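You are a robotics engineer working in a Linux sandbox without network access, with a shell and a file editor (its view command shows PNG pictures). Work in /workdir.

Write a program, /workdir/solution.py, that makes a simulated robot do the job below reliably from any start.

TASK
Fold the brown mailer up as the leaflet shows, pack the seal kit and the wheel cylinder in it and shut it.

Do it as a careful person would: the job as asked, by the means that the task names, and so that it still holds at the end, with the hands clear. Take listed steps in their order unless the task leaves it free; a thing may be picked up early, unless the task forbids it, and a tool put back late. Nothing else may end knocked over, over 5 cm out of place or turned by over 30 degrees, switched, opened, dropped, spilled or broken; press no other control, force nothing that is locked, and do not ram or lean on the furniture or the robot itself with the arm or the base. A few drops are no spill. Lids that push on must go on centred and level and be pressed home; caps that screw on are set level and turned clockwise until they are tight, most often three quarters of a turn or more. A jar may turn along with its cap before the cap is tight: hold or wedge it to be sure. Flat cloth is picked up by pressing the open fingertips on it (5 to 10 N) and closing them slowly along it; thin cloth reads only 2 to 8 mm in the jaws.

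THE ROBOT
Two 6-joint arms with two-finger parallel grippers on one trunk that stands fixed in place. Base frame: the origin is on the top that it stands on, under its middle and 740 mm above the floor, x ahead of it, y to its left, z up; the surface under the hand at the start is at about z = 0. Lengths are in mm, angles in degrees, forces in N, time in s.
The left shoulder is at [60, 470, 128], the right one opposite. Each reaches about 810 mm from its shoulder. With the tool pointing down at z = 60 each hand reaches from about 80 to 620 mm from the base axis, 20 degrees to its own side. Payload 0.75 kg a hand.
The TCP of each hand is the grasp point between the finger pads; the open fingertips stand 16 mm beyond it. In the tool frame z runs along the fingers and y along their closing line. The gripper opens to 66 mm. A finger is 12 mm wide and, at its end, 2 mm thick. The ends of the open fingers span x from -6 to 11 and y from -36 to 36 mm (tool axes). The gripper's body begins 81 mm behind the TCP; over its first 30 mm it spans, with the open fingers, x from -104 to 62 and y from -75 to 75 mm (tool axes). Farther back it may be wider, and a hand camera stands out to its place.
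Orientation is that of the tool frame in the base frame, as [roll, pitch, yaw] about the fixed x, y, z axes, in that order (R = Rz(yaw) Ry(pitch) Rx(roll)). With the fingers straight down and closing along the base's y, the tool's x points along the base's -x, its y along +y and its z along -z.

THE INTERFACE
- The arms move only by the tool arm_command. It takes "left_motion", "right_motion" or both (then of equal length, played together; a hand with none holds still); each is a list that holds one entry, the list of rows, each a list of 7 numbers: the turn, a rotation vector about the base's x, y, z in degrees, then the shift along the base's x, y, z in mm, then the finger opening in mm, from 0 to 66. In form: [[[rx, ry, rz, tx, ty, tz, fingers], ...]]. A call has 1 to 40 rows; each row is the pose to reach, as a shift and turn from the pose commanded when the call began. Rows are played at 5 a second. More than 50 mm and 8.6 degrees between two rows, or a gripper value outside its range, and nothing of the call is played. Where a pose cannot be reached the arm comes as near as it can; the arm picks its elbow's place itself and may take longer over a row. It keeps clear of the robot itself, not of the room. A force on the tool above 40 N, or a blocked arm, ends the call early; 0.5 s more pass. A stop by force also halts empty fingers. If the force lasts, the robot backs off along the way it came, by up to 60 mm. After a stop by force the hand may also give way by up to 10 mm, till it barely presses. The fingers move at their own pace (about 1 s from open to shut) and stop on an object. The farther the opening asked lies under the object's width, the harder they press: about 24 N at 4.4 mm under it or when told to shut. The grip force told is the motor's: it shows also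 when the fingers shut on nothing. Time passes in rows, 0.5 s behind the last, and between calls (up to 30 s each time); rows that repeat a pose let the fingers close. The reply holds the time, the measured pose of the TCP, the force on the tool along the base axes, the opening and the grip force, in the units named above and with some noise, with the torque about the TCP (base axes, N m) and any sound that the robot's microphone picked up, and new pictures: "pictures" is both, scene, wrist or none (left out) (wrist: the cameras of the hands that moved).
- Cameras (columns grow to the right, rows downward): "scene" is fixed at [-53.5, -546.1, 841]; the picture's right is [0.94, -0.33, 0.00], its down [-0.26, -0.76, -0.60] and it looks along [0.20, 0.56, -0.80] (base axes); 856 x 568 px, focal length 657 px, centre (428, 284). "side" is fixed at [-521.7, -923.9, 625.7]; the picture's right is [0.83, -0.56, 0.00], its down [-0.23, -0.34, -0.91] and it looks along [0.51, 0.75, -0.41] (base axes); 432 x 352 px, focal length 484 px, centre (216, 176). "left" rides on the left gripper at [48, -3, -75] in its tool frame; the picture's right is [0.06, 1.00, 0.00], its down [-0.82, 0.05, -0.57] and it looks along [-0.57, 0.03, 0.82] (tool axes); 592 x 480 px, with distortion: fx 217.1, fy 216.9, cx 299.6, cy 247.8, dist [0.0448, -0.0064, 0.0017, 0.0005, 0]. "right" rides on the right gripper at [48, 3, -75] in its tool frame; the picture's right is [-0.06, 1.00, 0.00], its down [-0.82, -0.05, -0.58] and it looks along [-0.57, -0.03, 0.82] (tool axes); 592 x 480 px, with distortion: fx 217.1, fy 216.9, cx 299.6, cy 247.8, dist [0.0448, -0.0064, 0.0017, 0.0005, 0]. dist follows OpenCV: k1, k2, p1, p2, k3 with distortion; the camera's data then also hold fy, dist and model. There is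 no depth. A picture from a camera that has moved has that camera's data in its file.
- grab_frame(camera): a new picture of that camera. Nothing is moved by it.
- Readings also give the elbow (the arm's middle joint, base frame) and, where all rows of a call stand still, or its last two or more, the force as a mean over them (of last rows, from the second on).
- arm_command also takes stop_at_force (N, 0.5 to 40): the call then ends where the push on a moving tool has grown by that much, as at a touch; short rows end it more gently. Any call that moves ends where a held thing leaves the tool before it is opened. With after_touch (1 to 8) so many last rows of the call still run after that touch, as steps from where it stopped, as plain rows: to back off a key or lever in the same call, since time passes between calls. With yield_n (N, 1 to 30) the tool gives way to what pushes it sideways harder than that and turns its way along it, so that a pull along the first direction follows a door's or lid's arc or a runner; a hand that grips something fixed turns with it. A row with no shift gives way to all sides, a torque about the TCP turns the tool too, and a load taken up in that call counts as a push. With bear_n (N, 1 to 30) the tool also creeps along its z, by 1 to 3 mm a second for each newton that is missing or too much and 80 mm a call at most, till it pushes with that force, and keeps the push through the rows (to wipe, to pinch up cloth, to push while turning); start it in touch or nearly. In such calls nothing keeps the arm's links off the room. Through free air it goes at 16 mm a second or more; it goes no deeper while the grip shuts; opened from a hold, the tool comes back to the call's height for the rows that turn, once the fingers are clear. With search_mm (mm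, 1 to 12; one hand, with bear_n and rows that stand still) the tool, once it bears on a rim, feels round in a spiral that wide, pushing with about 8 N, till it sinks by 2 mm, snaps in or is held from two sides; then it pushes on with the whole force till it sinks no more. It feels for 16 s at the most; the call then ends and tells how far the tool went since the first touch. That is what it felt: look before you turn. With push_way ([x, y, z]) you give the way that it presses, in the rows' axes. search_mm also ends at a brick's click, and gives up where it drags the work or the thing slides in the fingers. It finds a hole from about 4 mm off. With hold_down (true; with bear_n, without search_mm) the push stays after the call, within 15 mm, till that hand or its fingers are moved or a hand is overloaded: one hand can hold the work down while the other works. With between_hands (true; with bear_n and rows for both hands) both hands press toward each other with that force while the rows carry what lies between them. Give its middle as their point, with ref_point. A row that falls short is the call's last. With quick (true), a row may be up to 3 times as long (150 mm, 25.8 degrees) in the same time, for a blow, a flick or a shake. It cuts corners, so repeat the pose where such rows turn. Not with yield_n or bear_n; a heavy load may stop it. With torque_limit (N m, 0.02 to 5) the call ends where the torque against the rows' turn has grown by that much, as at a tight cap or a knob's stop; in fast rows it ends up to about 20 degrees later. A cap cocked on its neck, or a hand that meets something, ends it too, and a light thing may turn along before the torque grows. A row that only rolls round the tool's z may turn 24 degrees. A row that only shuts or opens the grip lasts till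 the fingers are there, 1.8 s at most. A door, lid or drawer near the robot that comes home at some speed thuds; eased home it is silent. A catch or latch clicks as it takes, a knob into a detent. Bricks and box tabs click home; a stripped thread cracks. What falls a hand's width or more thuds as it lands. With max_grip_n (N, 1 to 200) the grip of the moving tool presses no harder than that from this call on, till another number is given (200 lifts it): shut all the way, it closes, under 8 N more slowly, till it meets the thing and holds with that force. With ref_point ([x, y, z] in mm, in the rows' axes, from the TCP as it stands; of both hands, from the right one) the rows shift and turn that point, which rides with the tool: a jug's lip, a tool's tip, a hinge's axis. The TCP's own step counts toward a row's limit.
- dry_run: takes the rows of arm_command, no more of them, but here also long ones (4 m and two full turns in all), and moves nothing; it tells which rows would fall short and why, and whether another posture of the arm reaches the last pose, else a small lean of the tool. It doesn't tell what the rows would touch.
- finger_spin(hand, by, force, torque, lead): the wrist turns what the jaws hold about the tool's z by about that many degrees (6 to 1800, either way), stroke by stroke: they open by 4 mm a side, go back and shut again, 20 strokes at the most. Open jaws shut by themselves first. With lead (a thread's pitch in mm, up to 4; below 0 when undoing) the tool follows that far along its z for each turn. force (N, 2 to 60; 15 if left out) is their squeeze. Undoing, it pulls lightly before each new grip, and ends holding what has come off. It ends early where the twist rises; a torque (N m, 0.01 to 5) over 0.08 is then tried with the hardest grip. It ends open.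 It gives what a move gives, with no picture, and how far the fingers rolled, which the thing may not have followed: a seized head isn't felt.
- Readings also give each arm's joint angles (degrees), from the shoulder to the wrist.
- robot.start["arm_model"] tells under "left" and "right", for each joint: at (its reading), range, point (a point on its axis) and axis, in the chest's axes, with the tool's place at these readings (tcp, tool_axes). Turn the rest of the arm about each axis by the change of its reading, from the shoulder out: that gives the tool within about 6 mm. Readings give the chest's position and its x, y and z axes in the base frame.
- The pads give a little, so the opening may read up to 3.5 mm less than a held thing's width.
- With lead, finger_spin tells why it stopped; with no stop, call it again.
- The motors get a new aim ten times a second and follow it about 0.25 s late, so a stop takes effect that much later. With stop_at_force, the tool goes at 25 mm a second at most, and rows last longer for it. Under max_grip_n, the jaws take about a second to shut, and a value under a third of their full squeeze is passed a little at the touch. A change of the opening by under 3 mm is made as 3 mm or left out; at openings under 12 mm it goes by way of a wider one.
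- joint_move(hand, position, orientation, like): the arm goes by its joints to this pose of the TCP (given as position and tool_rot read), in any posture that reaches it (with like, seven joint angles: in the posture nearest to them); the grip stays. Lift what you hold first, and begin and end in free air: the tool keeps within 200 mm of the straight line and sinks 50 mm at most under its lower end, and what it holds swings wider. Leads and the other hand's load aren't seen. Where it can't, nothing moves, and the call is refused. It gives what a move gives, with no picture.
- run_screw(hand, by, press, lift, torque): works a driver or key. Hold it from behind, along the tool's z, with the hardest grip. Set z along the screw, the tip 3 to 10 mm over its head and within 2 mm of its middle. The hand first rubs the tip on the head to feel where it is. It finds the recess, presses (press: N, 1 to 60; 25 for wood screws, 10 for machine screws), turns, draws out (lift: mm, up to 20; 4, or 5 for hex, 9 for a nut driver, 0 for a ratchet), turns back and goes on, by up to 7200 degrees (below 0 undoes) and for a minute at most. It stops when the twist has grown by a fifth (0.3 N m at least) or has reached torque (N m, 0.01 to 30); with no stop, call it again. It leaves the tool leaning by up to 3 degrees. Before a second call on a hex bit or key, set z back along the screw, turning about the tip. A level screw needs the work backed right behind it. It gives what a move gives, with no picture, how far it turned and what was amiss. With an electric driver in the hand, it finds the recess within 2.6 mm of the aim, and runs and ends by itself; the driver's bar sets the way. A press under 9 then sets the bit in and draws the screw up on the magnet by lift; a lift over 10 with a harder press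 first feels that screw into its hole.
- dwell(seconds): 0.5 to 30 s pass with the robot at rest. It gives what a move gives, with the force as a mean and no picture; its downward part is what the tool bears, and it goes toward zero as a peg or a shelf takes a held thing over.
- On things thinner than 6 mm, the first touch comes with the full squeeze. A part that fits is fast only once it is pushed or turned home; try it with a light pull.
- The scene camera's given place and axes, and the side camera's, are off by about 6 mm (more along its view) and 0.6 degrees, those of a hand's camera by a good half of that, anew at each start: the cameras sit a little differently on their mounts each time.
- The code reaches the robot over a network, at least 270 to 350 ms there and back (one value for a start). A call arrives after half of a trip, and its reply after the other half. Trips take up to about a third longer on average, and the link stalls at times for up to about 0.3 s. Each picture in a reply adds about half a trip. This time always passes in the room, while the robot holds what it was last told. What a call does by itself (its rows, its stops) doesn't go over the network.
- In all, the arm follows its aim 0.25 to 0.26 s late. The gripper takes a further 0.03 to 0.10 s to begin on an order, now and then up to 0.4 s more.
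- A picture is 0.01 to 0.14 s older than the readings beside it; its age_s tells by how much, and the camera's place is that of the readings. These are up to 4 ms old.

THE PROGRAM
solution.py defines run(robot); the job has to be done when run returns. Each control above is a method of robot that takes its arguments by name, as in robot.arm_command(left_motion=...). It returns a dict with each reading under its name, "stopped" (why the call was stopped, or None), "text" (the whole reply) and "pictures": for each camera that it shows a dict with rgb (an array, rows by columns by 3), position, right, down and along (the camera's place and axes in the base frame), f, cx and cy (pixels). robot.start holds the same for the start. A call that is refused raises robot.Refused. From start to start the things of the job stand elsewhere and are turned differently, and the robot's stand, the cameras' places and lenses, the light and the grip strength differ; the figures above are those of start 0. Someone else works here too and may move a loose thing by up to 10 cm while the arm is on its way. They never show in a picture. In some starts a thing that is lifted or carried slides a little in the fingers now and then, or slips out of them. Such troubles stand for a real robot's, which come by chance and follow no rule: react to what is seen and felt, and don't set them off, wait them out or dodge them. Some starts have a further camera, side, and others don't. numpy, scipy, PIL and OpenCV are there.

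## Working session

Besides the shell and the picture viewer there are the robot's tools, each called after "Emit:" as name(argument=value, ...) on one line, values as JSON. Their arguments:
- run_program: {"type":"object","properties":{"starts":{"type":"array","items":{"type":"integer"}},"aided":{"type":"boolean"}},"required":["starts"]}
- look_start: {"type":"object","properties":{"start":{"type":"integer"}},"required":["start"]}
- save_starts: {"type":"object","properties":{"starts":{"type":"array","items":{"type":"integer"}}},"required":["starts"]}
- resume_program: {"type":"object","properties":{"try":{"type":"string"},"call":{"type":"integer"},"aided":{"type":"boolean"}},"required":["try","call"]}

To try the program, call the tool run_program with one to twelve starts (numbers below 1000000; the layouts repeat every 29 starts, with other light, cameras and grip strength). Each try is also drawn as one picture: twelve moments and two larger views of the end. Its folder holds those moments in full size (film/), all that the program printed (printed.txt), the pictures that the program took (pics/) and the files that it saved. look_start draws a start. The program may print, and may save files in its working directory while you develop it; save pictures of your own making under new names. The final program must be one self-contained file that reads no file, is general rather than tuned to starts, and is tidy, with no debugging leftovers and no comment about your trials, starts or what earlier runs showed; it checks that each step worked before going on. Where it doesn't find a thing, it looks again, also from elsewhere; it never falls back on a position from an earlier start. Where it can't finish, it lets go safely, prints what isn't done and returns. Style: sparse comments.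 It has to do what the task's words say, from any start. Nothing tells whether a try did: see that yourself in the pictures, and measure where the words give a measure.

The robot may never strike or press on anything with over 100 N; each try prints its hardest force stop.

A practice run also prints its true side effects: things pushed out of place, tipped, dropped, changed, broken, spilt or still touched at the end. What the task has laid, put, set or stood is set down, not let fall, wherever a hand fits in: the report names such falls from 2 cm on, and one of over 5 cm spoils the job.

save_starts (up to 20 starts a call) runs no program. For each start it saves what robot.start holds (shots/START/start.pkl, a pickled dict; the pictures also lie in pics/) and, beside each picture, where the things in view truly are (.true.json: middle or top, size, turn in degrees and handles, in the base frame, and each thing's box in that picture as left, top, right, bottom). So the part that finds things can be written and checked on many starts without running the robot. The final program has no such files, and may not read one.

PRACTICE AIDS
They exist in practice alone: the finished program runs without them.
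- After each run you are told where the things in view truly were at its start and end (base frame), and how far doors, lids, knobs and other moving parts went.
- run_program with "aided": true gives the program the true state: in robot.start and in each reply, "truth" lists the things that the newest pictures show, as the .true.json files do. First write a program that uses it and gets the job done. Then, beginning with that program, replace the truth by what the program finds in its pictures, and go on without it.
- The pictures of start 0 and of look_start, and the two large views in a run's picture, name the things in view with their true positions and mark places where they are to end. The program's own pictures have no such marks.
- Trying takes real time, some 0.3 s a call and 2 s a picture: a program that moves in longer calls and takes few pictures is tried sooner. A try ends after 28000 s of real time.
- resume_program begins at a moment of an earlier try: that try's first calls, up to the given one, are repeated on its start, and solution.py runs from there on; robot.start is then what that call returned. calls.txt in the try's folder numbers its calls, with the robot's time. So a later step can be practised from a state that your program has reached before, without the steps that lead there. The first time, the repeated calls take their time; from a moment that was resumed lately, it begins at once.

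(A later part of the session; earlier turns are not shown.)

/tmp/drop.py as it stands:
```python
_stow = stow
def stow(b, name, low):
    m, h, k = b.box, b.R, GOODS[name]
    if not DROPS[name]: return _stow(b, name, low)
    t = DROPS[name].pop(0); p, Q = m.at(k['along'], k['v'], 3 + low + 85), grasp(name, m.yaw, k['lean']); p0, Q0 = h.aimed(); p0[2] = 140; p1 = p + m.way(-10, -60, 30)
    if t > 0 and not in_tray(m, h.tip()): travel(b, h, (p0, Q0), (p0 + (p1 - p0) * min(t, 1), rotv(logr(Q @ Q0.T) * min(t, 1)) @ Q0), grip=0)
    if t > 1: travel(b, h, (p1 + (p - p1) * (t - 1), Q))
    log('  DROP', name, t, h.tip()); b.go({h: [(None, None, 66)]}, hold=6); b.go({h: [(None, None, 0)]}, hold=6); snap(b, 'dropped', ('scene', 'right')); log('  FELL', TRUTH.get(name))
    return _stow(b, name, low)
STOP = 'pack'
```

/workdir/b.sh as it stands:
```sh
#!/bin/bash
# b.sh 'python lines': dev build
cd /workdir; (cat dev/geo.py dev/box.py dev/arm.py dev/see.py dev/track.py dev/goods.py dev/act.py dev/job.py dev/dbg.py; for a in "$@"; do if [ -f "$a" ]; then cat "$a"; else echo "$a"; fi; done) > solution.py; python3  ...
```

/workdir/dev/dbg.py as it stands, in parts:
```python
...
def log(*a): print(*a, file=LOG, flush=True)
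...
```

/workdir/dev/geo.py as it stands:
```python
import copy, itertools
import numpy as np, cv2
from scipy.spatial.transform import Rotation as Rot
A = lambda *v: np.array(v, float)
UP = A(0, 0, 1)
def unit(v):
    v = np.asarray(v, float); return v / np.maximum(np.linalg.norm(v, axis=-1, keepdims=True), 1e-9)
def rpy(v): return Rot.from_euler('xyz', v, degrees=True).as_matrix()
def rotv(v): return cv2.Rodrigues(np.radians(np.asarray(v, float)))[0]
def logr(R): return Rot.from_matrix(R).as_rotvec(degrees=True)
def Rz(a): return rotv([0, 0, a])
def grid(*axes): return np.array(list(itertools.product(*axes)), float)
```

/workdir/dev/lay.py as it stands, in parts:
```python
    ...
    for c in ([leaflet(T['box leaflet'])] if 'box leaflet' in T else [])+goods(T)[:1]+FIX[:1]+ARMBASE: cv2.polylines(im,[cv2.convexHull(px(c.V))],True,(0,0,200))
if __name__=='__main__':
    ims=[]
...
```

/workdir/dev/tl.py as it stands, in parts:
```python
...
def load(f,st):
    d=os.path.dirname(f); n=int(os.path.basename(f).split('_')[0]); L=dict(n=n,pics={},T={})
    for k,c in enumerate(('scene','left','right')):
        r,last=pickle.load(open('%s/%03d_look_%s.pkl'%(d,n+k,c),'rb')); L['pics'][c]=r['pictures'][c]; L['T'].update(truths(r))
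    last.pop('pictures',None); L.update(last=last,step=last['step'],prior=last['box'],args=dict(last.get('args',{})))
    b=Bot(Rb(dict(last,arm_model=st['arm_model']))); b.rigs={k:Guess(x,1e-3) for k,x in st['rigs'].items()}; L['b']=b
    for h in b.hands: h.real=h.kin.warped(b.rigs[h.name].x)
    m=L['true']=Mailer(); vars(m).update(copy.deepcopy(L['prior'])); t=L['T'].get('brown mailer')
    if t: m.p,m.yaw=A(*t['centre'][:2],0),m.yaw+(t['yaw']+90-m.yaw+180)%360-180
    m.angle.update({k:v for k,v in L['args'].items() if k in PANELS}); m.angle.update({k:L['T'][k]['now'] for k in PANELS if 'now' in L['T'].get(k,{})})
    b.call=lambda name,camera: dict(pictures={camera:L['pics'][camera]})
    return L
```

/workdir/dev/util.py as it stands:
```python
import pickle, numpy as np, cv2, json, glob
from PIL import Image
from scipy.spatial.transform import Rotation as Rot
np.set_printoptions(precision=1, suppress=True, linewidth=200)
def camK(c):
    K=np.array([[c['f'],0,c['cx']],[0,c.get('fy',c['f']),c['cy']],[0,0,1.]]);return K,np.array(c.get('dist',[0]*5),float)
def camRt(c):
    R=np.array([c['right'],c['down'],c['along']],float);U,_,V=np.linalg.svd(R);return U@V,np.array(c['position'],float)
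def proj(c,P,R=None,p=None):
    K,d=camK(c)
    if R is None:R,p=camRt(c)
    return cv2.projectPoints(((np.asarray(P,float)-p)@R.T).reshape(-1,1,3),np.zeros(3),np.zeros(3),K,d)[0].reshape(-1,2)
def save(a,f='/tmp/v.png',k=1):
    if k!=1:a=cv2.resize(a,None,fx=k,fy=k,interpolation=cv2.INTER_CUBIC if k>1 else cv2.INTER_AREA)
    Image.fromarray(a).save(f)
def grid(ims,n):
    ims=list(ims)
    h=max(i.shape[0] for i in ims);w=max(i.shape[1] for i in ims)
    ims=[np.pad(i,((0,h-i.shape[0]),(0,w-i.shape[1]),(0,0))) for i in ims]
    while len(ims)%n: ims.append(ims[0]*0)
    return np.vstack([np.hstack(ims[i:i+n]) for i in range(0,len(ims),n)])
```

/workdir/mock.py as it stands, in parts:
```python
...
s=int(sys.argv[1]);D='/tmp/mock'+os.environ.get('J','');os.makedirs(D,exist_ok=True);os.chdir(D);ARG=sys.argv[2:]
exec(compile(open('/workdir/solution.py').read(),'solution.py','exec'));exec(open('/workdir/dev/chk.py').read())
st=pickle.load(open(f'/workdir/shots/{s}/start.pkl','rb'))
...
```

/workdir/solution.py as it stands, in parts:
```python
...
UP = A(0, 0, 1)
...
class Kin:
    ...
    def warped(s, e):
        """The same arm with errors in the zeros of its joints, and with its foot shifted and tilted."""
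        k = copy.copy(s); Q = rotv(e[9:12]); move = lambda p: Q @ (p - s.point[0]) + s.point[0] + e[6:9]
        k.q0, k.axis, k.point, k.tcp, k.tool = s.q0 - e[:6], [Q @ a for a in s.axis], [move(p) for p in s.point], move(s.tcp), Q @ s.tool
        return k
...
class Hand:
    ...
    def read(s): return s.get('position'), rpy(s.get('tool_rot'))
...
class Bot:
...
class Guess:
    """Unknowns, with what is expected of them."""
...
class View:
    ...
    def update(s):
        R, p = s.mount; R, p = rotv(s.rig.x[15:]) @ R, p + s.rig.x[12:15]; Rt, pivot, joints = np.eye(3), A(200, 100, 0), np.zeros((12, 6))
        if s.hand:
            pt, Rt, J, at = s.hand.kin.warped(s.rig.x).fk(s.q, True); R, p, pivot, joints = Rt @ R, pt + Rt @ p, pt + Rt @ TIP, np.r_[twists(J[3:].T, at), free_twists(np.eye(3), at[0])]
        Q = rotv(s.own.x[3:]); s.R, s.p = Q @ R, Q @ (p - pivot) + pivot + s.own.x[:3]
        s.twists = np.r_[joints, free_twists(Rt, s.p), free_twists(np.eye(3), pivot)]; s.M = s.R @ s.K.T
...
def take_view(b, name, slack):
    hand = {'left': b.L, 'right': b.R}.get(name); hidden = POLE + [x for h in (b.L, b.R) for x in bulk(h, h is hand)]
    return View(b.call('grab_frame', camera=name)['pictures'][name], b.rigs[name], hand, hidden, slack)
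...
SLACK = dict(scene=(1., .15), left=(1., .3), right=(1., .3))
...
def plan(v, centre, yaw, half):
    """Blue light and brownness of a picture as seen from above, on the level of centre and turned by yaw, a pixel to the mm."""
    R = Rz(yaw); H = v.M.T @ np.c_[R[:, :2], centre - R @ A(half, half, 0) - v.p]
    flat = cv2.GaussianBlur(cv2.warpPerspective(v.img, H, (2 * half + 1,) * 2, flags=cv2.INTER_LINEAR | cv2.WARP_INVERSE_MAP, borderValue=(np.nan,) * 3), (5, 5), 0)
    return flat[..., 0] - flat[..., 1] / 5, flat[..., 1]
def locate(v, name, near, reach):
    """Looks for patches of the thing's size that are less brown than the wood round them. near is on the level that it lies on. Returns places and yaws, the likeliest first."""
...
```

Emit:
resume_program(try="091_start72", call=554, aided=true)

```text
start 72: the program ran to its end; ended at 1329 s after 292 calls; force stops 0; side effects: none; picture: runs/092_start72/film.png
truly, at the start (base frame, mm): brown mailer middle [87.0, 187.0, 2.0], turned -98.0 degrees; seal kit middle [151.0, -272.0, 20.0], turned -100.0 degrees; brown mailer inside top [91.0, 186.0, 3.0], turned -98.0 degrees; wheel cylinder middle [56.0, -255.0, 25.0], turned -100.0 degrees; box leaflet middle [535.0, 238.0, 133.0], turned -77.0 degrees; brown mailer tuck flap middle [329.0, 151.0, 2.0], turned to -0.0 degrees (shut 90.0, open 0.0); brown mailer lid middle [251.0, 162.0, 2.0], turned to -0.0 degrees (shut 90.0, open 0.0); brown mailer left lid wing middle [266.0, 262.0, 2.0], turned to 0.0 degrees (shut 90.0, open 0.0); brown mailer right lid wing middle [236.0, 62.0, 2.0], turned to 0.0 degrees (shut 90.0, open 0.0); brown mailer back wall middle [170.0, 174.0, 2.0], turned to -0.0 degrees (shut 90.0, open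 0.0); brown mailer left back ear middle [184.0, 281.0, 2.0], turned to 0.0 degrees (shut 90.0, open 0.0); brown mailer right back ear middle [153.0, 68.0, 2.0], turned to 0.0 degrees (shut 90.0, open 0.0); blue shorts middle [346.0, -374.0, 33.0], its own corners (two of the hem, then the upper outer ends) [[337.0, -426.0, 1.0], [454.0, -421.0, 1.0], [468.0, -313.0, 3.0], [319.0, -286.0, 3.0]], the middle of its top edge [424.0, -357.0, 1.0], 18% lying open; brown mailer right inner wall middle [59.0, -3.0, 2.0], turned to -0.0 degrees (shut 90.0, open 0.0); goods board middle [106.0, -264.0, 6.0], turned -100.0 degrees; brown mailer right wall top middle [64.0, 31.0, 2.0], turned to -0.0 degrees (shut 90.0, open 0.0)
truly, at the end (base frame, mm): brown mailer middle [268.0, 57.0, 2.0], turned -90.0 degrees; seal kit middle [270.0, 34.0, 11.0], turned 0.0 degrees; brown mailer inside top [272.0, 57.0, 3.0], turned -90.0 degrees; wheel cylinder middle [274.0, 86.0, 16.0], turned 3.0 degrees; brown mailer right wall top middle [268.0, -28.0, 67.0], turned to 81.4 degrees (shut 90.0, open 0.0); brown mailer right lid wing middle [332.0, -44.0, 115.0], turned to -1.2 degrees (shut 90.0, open 0.0); brown mailer right front ear middle [239.0, -28.0, 33.0], turned to 89.5 degrees (shut 90.0, open 0.0); brown mailer right outer wall middle [268.0, -31.0, 34.0], turned to 89.6 degrees (shut 90.0, open 0.0); brown mailer right inner wall middle [268.0, -24.0, 36.0], turned to 97.8 degrees (shut 90.0, open 0.0); brown mailer left lid wing middle [332.0, 158.0, 115.0], turned to -1.1 degrees (shut 90.0, open 0.0); brown mailer right back ear middle [297.0, -28.0, 33.0], turned to 89.5 degrees (shut 90.0, open 0.0); brown mailer left wall top middle [268.0, 143.0, 67.0], turned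 to 80.6 degrees (shut 90.0, open 0.0); goods board middle [106.0, -264.0, 6.0], turned -100.0 degrees; brown mailer left front ear middle [239.0, 143.0, 33.0], turned to 89.5 degrees (shut 90.0, open 0.0); brown mailer left outer wall middle [268.0, 146.0, 34.0], turned to 89.6 degrees (shut 90.0, open 0.0); brown mailer left inner wall middle [268.0, 139.0, 36.0], turned to 98.7 degrees (shut 90.0, open 0.0)
truly, parts that move: brown mailer tuck flap turns from 90 (shut) to 0 (open) degrees: -0 at the start, -0 to 38.6 on the way, 15.2 at the end; brown mailer lid turns from 90 (shut) to 0 (open) degrees: -0 at the start, -32.8 to 12.2 on the way, -12.5 at the end; brown mailer left lid wing turns from 90 (shut) to 0 (open) degrees: 0 at the start, -1.1 to 0.5 on the way, -1.1 at the end; brown mailer right lid wing turns from 90 (shut) to 0 (open) degrees: 0 at the start, -11.4 to 0.2 on the way, -1.2 at the end; brown mailer back wall turns from 90 (shut) to 0 (open) degrees: -0 at the start, -0.3 to 163 on the way, 89.3 at the end; brown mailer left back ear turns from 90 (shut) to 0 (open) degrees: 0 at the start, -76.9 to 164.1 on the way, 89.5 at the end; brown mailer right back ear turns from 90 (shut) to 0 (open) degrees: 0 at the start, -76.9 to 162.9 on the way, 89.5 at the end; brown mailer right inner wall turns from 90 (shut) to 0 (open) degrees: -0 at the start, -0 to 110.2 on the way, 97.8 at the end
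```

```bash
cd /workdir; grep -vE 'seen|fine|sight error| look t|lifted t|goods t|dropped t' runs/092_start72/log.txt | sed -E "s/'box': \[[^]]*\]//; s/np.float64//g" | cut -c1-210
```

```text
== pack
  seek seal kit []
  seek seal kit [[array([ 152.4, -269.7,   12. ]), (80.257964738936)]]
  stance 9.462978707025163 180 0.0
  sight 115 [[array([ 152.2, -269.4,   12. ]), (80.51910899996149)]]
  sight 72 [[array([ 152.2, -269.4,   12. ]), (80.94083488315043)]]
  sank [ 151.8 -273.3   12.7] lag 0.4 3.1 [-0.3 -2.2 22.2]
578 grip r tip [-116.7 -332.3   12.8] err [ 0.1 -0.7 -1.4] F [ 4.  8. -0.] w 44.0
  DROP seal kit 0 [ 152.7 -271.3  142. ]
581 >> heard: thud
  FELL {'name': 'seal kit', 'centre': [152.0, -270.0, 20.0], 'size': [72.0, 46.0, 16.0], 'yaw': -95.0, 'tilt': 0, 'foot_top_z': [12.0, 28.0]}
  seek seal kit []
  seek seal kit [[array([ 153.4, -267.1,   12. ]), (85.47170727204266)]]
  stance 13.055439765293336 180 0.0
  sight 115 [[array([ 153.3, -267.3,   12. ]), (85.67590757782489)]]
  sight 72 [[array([ 153.4, -266.9,   12. ]), (85.8272854999607)]]
  sank [ 154.  -269.5   12.4] lag 1.0 4.5 [ 0.6  1.8 27.6]
617 grip r tip [-112.4 -323.4   12.9] err [ 2.3  4.5 -1. ] F [-4. -7.  0.] w 44.0
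  DROP seal kit 0.6 [ 219.5 -119.   124.2]
622 >> heard: thud
  FELL {'name': 'seal kit', 'centre': [221.0, -120.0, 8.0], 'size': [72.0, 46.0, 16.0], 'yaw': -36.0, 'tilt': 0, 'foot_top_z': [0.0, 16.0]}
  seek seal kit [[array([ 221.6, -121.3,   12. ]), (-36.894918223090166)]]
  stance 119.20693602241515 0 8.0
  sight 115 [[array([ 222.3, -119.5,   12. ]), (-35.99972475698039)]]
  sight 72 [[array([ 222.4, -119.6,   12. ]), (-36.48867522999247)]]
  sank [ 224.8 -120.9    5.4] lag 1.2 4.8 [-0.4  3.  16.1]
  sight 72 [[array([ 221.3, -117.2,    0. ]), (-36.874513465462094)]]
  sank [ 224.9 -118.7    5.5] lag 2.2 4.3 [-0.9  5.9 15.2]
670 grip r tip [ -42.7 -175.4    7.3] err [1.7 1.3 0.3] F [-1.  1.  1.] w 44.8
  slide 0
  sank [274.2  35.1  12.8] lag 0.6 3.1 [1.6 6.3 9.6]
693 down r tip [  4.6 -22.7  12.8] err [0.6 0.3 3.1] F [ 2.  6. 10.] w 44.8
  PLACED seal kit (array([  0.4, -23.8,  11. ]), 0.0, 0)
  seek wheel cylinder []
  seek wheel cylinder [[array([  64.4, -256. ,   12. ]), (79.78921884452838)]]
  stance 18.793218932775197 180 4.800000000000001
  sight 115 [[array([  63.5, -254.9,   12. ]), (79.35181877653743)]]
  sight 72 [[array([  63.5, -254.5,   12. ]), (79.32138221041302)]]
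  sank [  66.8 -237.5   13.6] lag -0.8 2.2 [-1.3  0.4 25.8]
722 grip r tip [-201.4 -294.    14.8] err [ 1.   1.6 -0.3] F [-2.  1. -1.] w 30.0
  DROP wheel cylinder 0 [  68.  -236.7  141. ]
725 >> heard: thud
  FELL {'name': 'wheel cylinder', 'centre': [51.0, -266.0, 25.0], 'size': [86.0, 42.0, 26.0], 'yaw': 27.0, 'tilt': 0, 'foot_top_z': [12.0, 38.0]}
UNREACHABLE right [255.   91.1 170. ] [  68.4   57.9    3.5    6.9  107.8 -107.7] 5.0057134692203675
  seek wheel cylinder []
  seek wheel cylinder [[array([  48.6, -260.1,   12. ]), (25.276544890451547)]]
  stance 72.04472178723873 180 4.800000000000001
  sight 115 [[array([  49.7, -259.3,   12. ]), (26.26093034540142)]]
  sight 72 [[array([  49.6, -259.2,   12. ]), (25.999247266886158)]]
  sank [  64.8 -250.8   13.5] lag -0.4 2.1 [-2.  -2.4 20.7]
757 grip r tip [-204.3 -309.3   13.8] err [ 0.1  0.4 -1.2] F [ 0. -6.  1.] w 30.4
  DROP wheel cylinder 0.55 [160.6 -95.2 123.6]
762 >> heard: thud
  FELL {'name': 'wheel cylinder', 'centre': [157.0, -39.0, 13.0], 'size': [86.0, 42.0, 26.0], 'yaw': -148.0, 'tilt': 0, 'foot_top_z': [0.0, 26.0]}
  WRONG [ 1.2  1.8 -0.2] back=94/89
UNREACHABLE right [250.2  91.8 170. ] [  68.9   51.8   15.9    6.6  102.4 -108.2] 3.595943357154411
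  seek wheel cylinder [[array([163.1, -48.5,  12. ]), (32.27367511053129)]]
  stance 48.44569380832009 180 4.800000000000001
  sight 115 [[array([159.7, -43. ,  12. ]), (31.341541169755093)]]
  sight 72 [[array([158.9, -42.5,  12. ]), (31.293353676281132)]]
  sank [172.9 -33.6   1.9] lag 0.1 3.1 [-0.8  3.5 14.4]
  sight 72 [[array([161.6, -41.4,   0. ]), (30.822492748490085)]]
  sank [175.9 -31.3   1.4] lag 0.9 3.8 [ 1.4  8.4 13.9]
813 grip r tip [-92.5 -89.8   1.6] err [ 0.5  0.6 -1.4] F [-1. -8.  5.] w 30.4
  WRONG [ 1.4  1.9 -0.1] back=93/89 lid=-20/-12
  slide -3
  sank [256.1  93.1   9.1] lag -0.7 1.6 [3.  5.  5.1]
835 down r tip [-13.3  34.3   9.1] err [0.7 0.3 1.6] F [3. 5. 5.] w 29.6
  PLACED wheel cylinder (array([ 4.6, 27.1, 16. ]), 3.0, 0)
```

```bash
cd /workdir; ./b.sh /tmp/drop.py "DROPS = {KIT: [1.5], CYLINDER: [1.7]}"
```

```text
(no output)
```

Emit:
resume_program(try="091_start72", call=554, aided=true)

```text
start 72: the program ran to its end; ended at 1145 s after 168 calls; force stops 0; side effects: pb seals was dropped, not set down; seal kit was let fall 10 cm into its place; picture: runs/093_start72/film.png
truly, at the start (base frame, mm): brown mailer middle [87.0, 187.0, 2.0], turned -98.0 degrees; seal kit middle [151.0, -272.0, 20.0], turned -100.0 degrees; brown mailer inside top [91.0, 186.0, 3.0], turned -98.0 degrees; wheel cylinder middle [56.0, -255.0, 25.0], turned -100.0 degrees; box leaflet middle [535.0, 238.0, 133.0], turned -77.0 degrees; brown mailer tuck flap middle [329.0, 151.0, 2.0], turned to -0.0 degrees (shut 90.0, open 0.0); brown mailer lid middle [251.0, 162.0, 2.0], turned to -0.0 degrees (shut 90.0, open 0.0); brown mailer left lid wing middle [266.0, 262.0, 2.0], turned to 0.0 degrees (shut 90.0, open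 0.0); brown mailer right lid wing middle [236.0, 62.0, 2.0], turned to 0.0 degrees (shut 90.0, open 0.0); brown mailer back wall middle [170.0, 174.0, 2.0], turned to -0.0 degrees (shut 90.0, open 0.0); brown mailer left back ear middle [184.0, 281.0, 2.0], turned to 0.0 degrees (shut 90.0, open 0.0); brown mailer right back ear middle [153.0, 68.0, 2.0], turned to 0.0 degrees (shut 90.0, open 0.0); blue shorts middle [346.0, -374.0, 33.0], its own corners (two of the hem, then the upper outer ends) [[337.0, -426.0, 1.0], [454.0, -421.0, 1.0], [468.0, -313.0, 3.0], [319.0, -286.0, 3.0]], the middle of its top edge [424.0, -357.0, 1.0], 18% lying open; brown mailer right inner wall middle [59.0, -3.0, 2.0], turned to -0.0 degrees (shut 90.0, open 0.0); goods board middle [106.0, -264.0, 6.0], turned -100.0 degrees; brown mailer right wall top middle [64.0, 31.0, 2.0], turned to -0.0 degrees (shut 90.0, open 0.0)
truly, at the end (base frame, mm): brown mailer middle [268.0, 57.0, 2.0], turned -90.0 degrees; seal kit middle [262.0, 5.0, 11.0], turned 4.0 degrees; brown mailer inside top [272.0, 57.0, 3.0], turned -90.0 degrees; wheel cylinder middle [56.0, -255.0, 25.0], turned -100.0 degrees; brown mailer tuck flap middle [342.0, 57.0, 192.0], turned to 15.2 degrees (shut 90.0, open 0.0); brown mailer lid middle [332.0, 57.0, 115.0], turned to -12.5 degrees (shut 90.0, open 0.0); brown mailer left lid wing middle [332.0, 158.0, 115.0], turned to -1.1 degrees (shut 90.0, open 0.0); brown mailer right lid wing middle [332.0, -44.0, 115.0], turned to -1.2 degrees (shut 90.0, open 0.0); brown mailer left wall top middle [268.0, 142.0, 67.0], turned to 80.6 degrees (shut 90.0, open 0.0); brown mailer right wall top middle [268.0, -28.0, 67.0], turned to 81.4 degrees (shut 90.0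, open 0.0); brown mailer front wall middle [216.0, 57.0, 34.0], turned to 89.3 degrees (shut 90.0, open 0.0); brown mailer left inner wall middle [268.0, 138.0, 36.0], turned to 98.7 degrees (shut 90.0, open 0.0); brown mailer back wall middle [320.0, 57.0, 34.0], turned to 89.3 degrees (shut 90.0, open 0.0); brown mailer right inner wall middle [268.0, -24.0, 36.0], turned to 97.8 degrees (shut 90.0, open 0.0); brown mailer left outer wall middle [268.0, 146.0, 34.0], turned to 89.6 degrees (shut 90.0, open 0.0); brown mailer right outer wall middle [268.0, -31.0, 34.0], turned to 89.6 degrees (shut 90.0, open 0.0)
truly, parts that move: brown mailer tuck flap turns from 90 (shut) to 0 (open) degrees: -0 at the start, -0 to 15.2 on the way, 15.2 at the end; brown mailer lid turns from 90 (shut) to 0 (open) degrees: -0 at the start, -12.5 to -0 on the way, -12.5 at the end; brown mailer left lid wing turns from 90 (shut) to 0 (open) degrees: 0 at the start, -1.1 to 0 on the way, -1.1 at the end; brown mailer right lid wing turns from 90 (shut) to 0 (open) degrees: 0 at the start, -1.2 to 0 on the way, -1.2 at the end; brown mailer back wall turns from 90 (shut) to 0 (open) degrees: -0 at the start, -0 to 89.3 on the way, 89.3 at the end; brown mailer left back ear turns from 90 (shut) to 0 (open) degrees: 0 at the start, 0 to 89.5 on the way, 89.5 at the end; brown mailer right back ear turns from 90 (shut) to 0 (open) degrees: 0 at the start, 0 to 89.5 on the way, 89.5 at the end; brown mailer right inner wall turns from 90 (shut) to 0 (open) degrees: -0 at the start, -0 to 97.9 on the way, 97.8 at the end
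FAILED pack
```

```bash
cd /workdir; cat > g.sh <<'EOF'
#!/bin/bash
# g.sh: short log of the newest run
cd /workdir; d=$(ls -d runs/* | tail -1); echo $d; cat $d/printed.txt; grep -vE 'seen|fine|sight error| look t|lifted t|goods t|dropped t' $d/log.txt | sed -E "s/'box': \[[^]]*\]//; s/np.float64//g; s/([0-9]\.[0-9])[0-9]{4,}/\1/g; s/'size': [^]]*\], //" | cut -c1-190
EOF
chmod +x g.sh; ./g.sh
```

```text
runs/093_start72
FAILED pack
== pack
  seek seal kit []
  seek seal kit [[array([ 152.2, -269.5,   12. ]), (80.0)]]
  stance 9.2 180 0.0
  sight 115 [[array([ 152.1, -269.5,   12. ]), (80.9)]]
  sight 72 [[array([ 152.1, -269.6,   12. ]), (81.3)]]
  sank [ 152.6 -274.    12.7] lag -0.8 1.3 [ 1.   1.6 17.2]
577 grip r tip [-116.9 -332.8   13.9] err [-0.9 -0.5 -0.3] F [1. 3. 0.] w 44.0
  DROP seal kit 1.5 [266.7   4.9 101.3]
  FELL {'name': 'seal kit', 'centre': [262.0, 5.0, 11.0], 'yaw': 4.0, 'tilt': 0, 'foot_top_z': [3.0, 19.0]}
  seek seal kit []
  seek seal kit []
  seek seal kit []
  seek seal kit []
  seek seal kit []
  seek seal kit []
  seek seal kit []
  seek seal kit []
  seek seal kit []
  seek seal kit []
  seek seal kit []
  seek seal kit []
  seek seal kit []
  seek seal kit []
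  seek seal kit []
  seek seal kit []
  seek seal kit []
  seek seal kit []
  seek seal kit []
  seek seal kit []
  seek seal kit []
  seek seal kit []
  seek seal kit []
  seek seal kit []
  seek seal kit []
  seek seal kit []
  seek seal kit []
  seek seal kit []
  seek seal kit []
  seek seal kit []
FAILED pack
719 failed t 1136.4 ([268.0, 57.0, 2.0], 0.0, 0) front=89 back=89 lid=-12 tuck=15 outerL=90 topL=81 innerL=99 outerR=90 topR=81 innerR=98
UNREACHABLE right [243.4  58.8 193.8] [  76.3   49.    16.9  -15.   110.4 -108.1] 2.7
UNREACHABLE right [241.   58.9 205.5] [  76.5   54.6    3.5  -15.7  117.6 -110. ] 6.5
```

```bash
cd /workdir; ls runs/093_start72/*.pkl | grep -E 'sight|dropped' | sed 's/.*\///' | tr '\n' ' ' | cut -c1-600; ./v.py @093_start72 w=592 n=2 dropped 59[0-9]_sight 60[0-9]_sight; cat v.py
```

```text
557_sight_right.pkl 560_sight_right.pkl 563_sight_right.pkl 565_sight_right.pkl 585_dropped_scene.pkl 586_dropped_right.pkl 593_sight_right.pkl 596_sight_right.pkl 599_sight_right.pkl 602_sight_right.pkl 605_sight_right.pkl 611_sight_right.pkl 614_sight_right.pkl 617_sight_right.pkl 620_sight_right.pkl 623_sight_right.pkl 626_sight_right.pkl 632_sight_right.pkl 635_sight_right.pkl 638_sight_right.pkl 641_sight_right.pkl 644_sight_right.pkl 647_sight_right.pkl 653_sight_right.pkl 656_sight_right.pkl 659_sight_right.pkl 662_sight_right.pkl 665_sight_right.pkl 668_sight_right.pkl 674_sight_right.
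#!/usr/bin/env python3
"""v.py [run] pattern... : montage of saved pkl pictures of a run (default newest)"""
import sys,os; sys.path.insert(0,'/workdir/dev')
from util import *
a=sys.argv[1:]
runs=sorted(glob.glob('/workdir/runs/*'),key=os.path.getmtime)
run=runs[-1]
if a and a[0].startswith('@'): run=sorted(glob.glob('/workdir/runs/'+a.pop(0)[1:]+'*'))[0]
W=420;n=3
while a and a[0][:2] in('w=','n='):
    k=a.pop(0)
    if k[0]=='w':W=int(k[2:])
    else:n=int(k[2:])
fs=[f for p in a for f in sorted(glob.glob(f'{run}/*{p}*.pkl')) if 'state_' not in f]
ims=[]
for f in fs:
    r,last=pickle.load(open(f,'rb'))
    for k,c in r['pictures'].items():
        im=c['rgb']
        if k in('scene','side'):
            m=[t for t in r.get('truth') or [] if t['name']=='brown mailer']
            ctr=np.array(m[0]['centre'] if m else [200,100,0.])+[20,0,50]
            q=proj(c,[ctr])[0];s=230*c['f']/np.linalg.norm(ctr-c['position'])
            M=np.array([[W/2/s,0,W/2-q[0]*W/2/s],[0,W/2/s,W*.405-q[1]*W/2/s]])
            im=cv2.warpAffine(im,M,(W,int(W*.81)),flags=cv2.INTER_CUBIC)
        else: im=cv2.resize(im[::-1,::-1],(W,int(W*.81)),interpolation=cv2.INTER_AREA)
        im=np.ascontiguousarray(im);cv2.putText(im,os.path.basename(f)[:-4],(3,14),0,.5,(255,0,0),1);ims.append(im)
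save(grid(ims,min(n,len(ims))))
```

View /tmp/v.png

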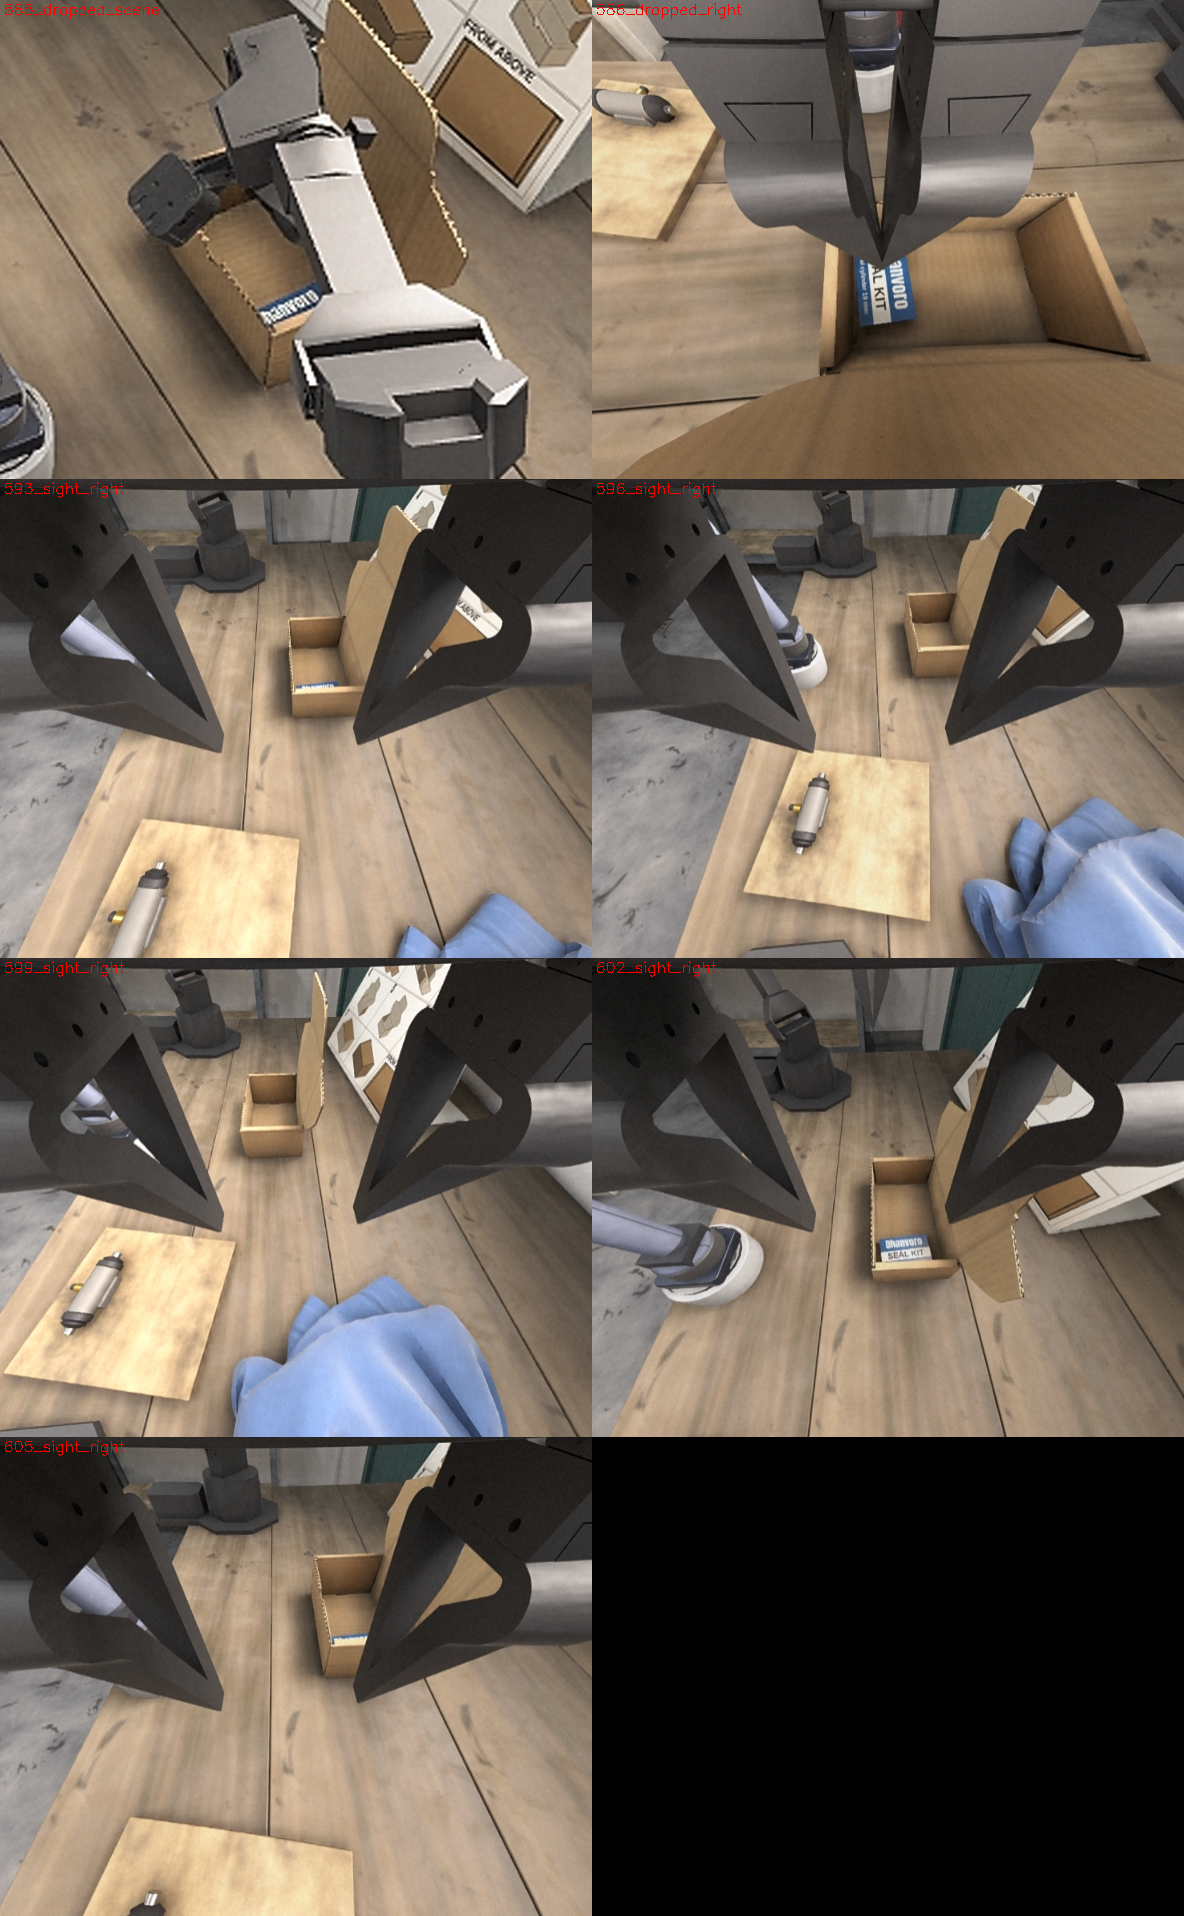

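```bash
cd /workdir; cat dev/tl.py; cat > /tmp/si.py <<'EOF'
import os,sys,pickle,glob
os.makedirs('/tmp/mockx',exist_ok=True);os.chdir('/tmp/x' if os.path.isdir('/tmp/x') else (os.makedirs('/tmp/x') or '/tmp/x'))
exec(open('/workdir/solution.py').read())
st=pickle.load(open('/workdir/runs/091_start72/state_leave.pkl','rb'))
class Rb:
    def __init__(s,r,last): s.r=r;s.start=dict(last,arm_model=st['arm_model'])
    def grab_frame(s,camera): return s.r
def view(f):
    r,last=pickle.load(open(f,'rb'));b=Bot(Rb(r,last));b.rigs={k:Guess(x,1e-3) for k,x in st['rigs'].items()}
    for h in b.hands: h.real=h.kin.warped(b.rigs[h.name].x)
    vars(b.box).update(st['box']);return b,take_view(b,'right',SLACK['right']),last
if __name__=='__main__':
    ims=[]
    for f in sys.argv[1:]:
        b,v,last=view('/workdir/'+f);print(locate(v,last['name'],last['near'],last['reach']))
        blue,brown=plan(v,last['near']+8*UP,0,140);g=lambda x,lo,hi:cv2.resize(np.uint8(np.clip((np.nan_to_num(x)-lo)/(hi-lo),0,1)*255),(480,480))[...,None].repeat(3,2)
        ims.append(np.hstack([v.rgb[::-1,::-1],g(brown,-1.5,2.5),g(blue,3,5.5)]));print(np.nanpercentile(brown,[1,5,30,70,95]))
    cv2.imwrite('/tmp/v.png',np.vstack(ims)[...,::-1])
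EOF
python3 /tmp/si.py runs/093_start72/611_sight_right.pkl
```

```text
"""offline looks: load(run) -> list of dict(tag, step, n, pics, last, prior, args, truth)"""
from vt import *
NAMES = {'front wall': 'front', 'back wall': 'back', 'lid': 'lid', 'tuck flap': 'tuck'}
for _s, _n in (('left', 'L'), ('right', 'R')):
    NAMES.update({_s + k: v + _n for k, v in ((' front ear', 'fear'), (' back ear', 'bear'), (' lid wing', 'wing'), (' outer wall', 'outer'), (' wall top', 'top'), (' inner wall', 'inner'))})
def truths(r): return {NAMES.get(k, k): x for x in r.get('truth') or [] for k in [x['name'].replace('brown mailer ', '')]}
def looks(run):
    d=glob.glob('/workdir/runs/'+run)[0]; st=pickle.load(open(d+'/state_start.pkl','rb'))
    fs=sorted(glob.glob(d+'/*_look_scene.pkl'),key=lambda f:int(os.path.basename(f).split('_')[0]))
    return st,fs
def load(f,st):
    d=os.path.dirname(f); n=int(os.path.basename(f).split('_')[0]); L=dict(n=n,pics={},T={})
    for k,c in enumerate(('scene','left','right')):
        r,last=pickle.load(open('%s/%03d_look_%s.pkl'%(d,n+k,c),'rb')); L['pics'][c]=r['pictures'][c]; L['T'].update(truths(r))
    last.pop('pictures',None); L.update(last=last,step=last['step'],prior=last['box'],args=dict(last.get('args',{})))
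    b=Bot(Rb(dict(last,arm_model=st['arm_model']))); b.rigs={k:Guess(x,1e-3) for k,x in st['rigs'].items()}; L['b']=b
    for h in b.hands: h.real=h.kin.warped(b.rigs[h.name].x)
    m=L['true']=Mailer(); vars(m).update(copy.deepcopy(L['prior'])); t=L['T'].get('brown mailer')
    if t: m.p,m.yaw=A(*t['centre'][:2],0),m.yaw+(t['yaw']+90-m.yaw+180)%360-180
    m.angle.update({k:v for k,v in L['args'].items() if k in PANELS}); m.angle.update({k:L['T'][k]['now'] for k in PANELS if 'now' in L['T'].get(k,{})})
    b.call=lambda name,camera: dict(pictures={camera:L['pics'][camera]})
    return L
[]
[-1.4  0.2  0.9  1.3  1.5]
```

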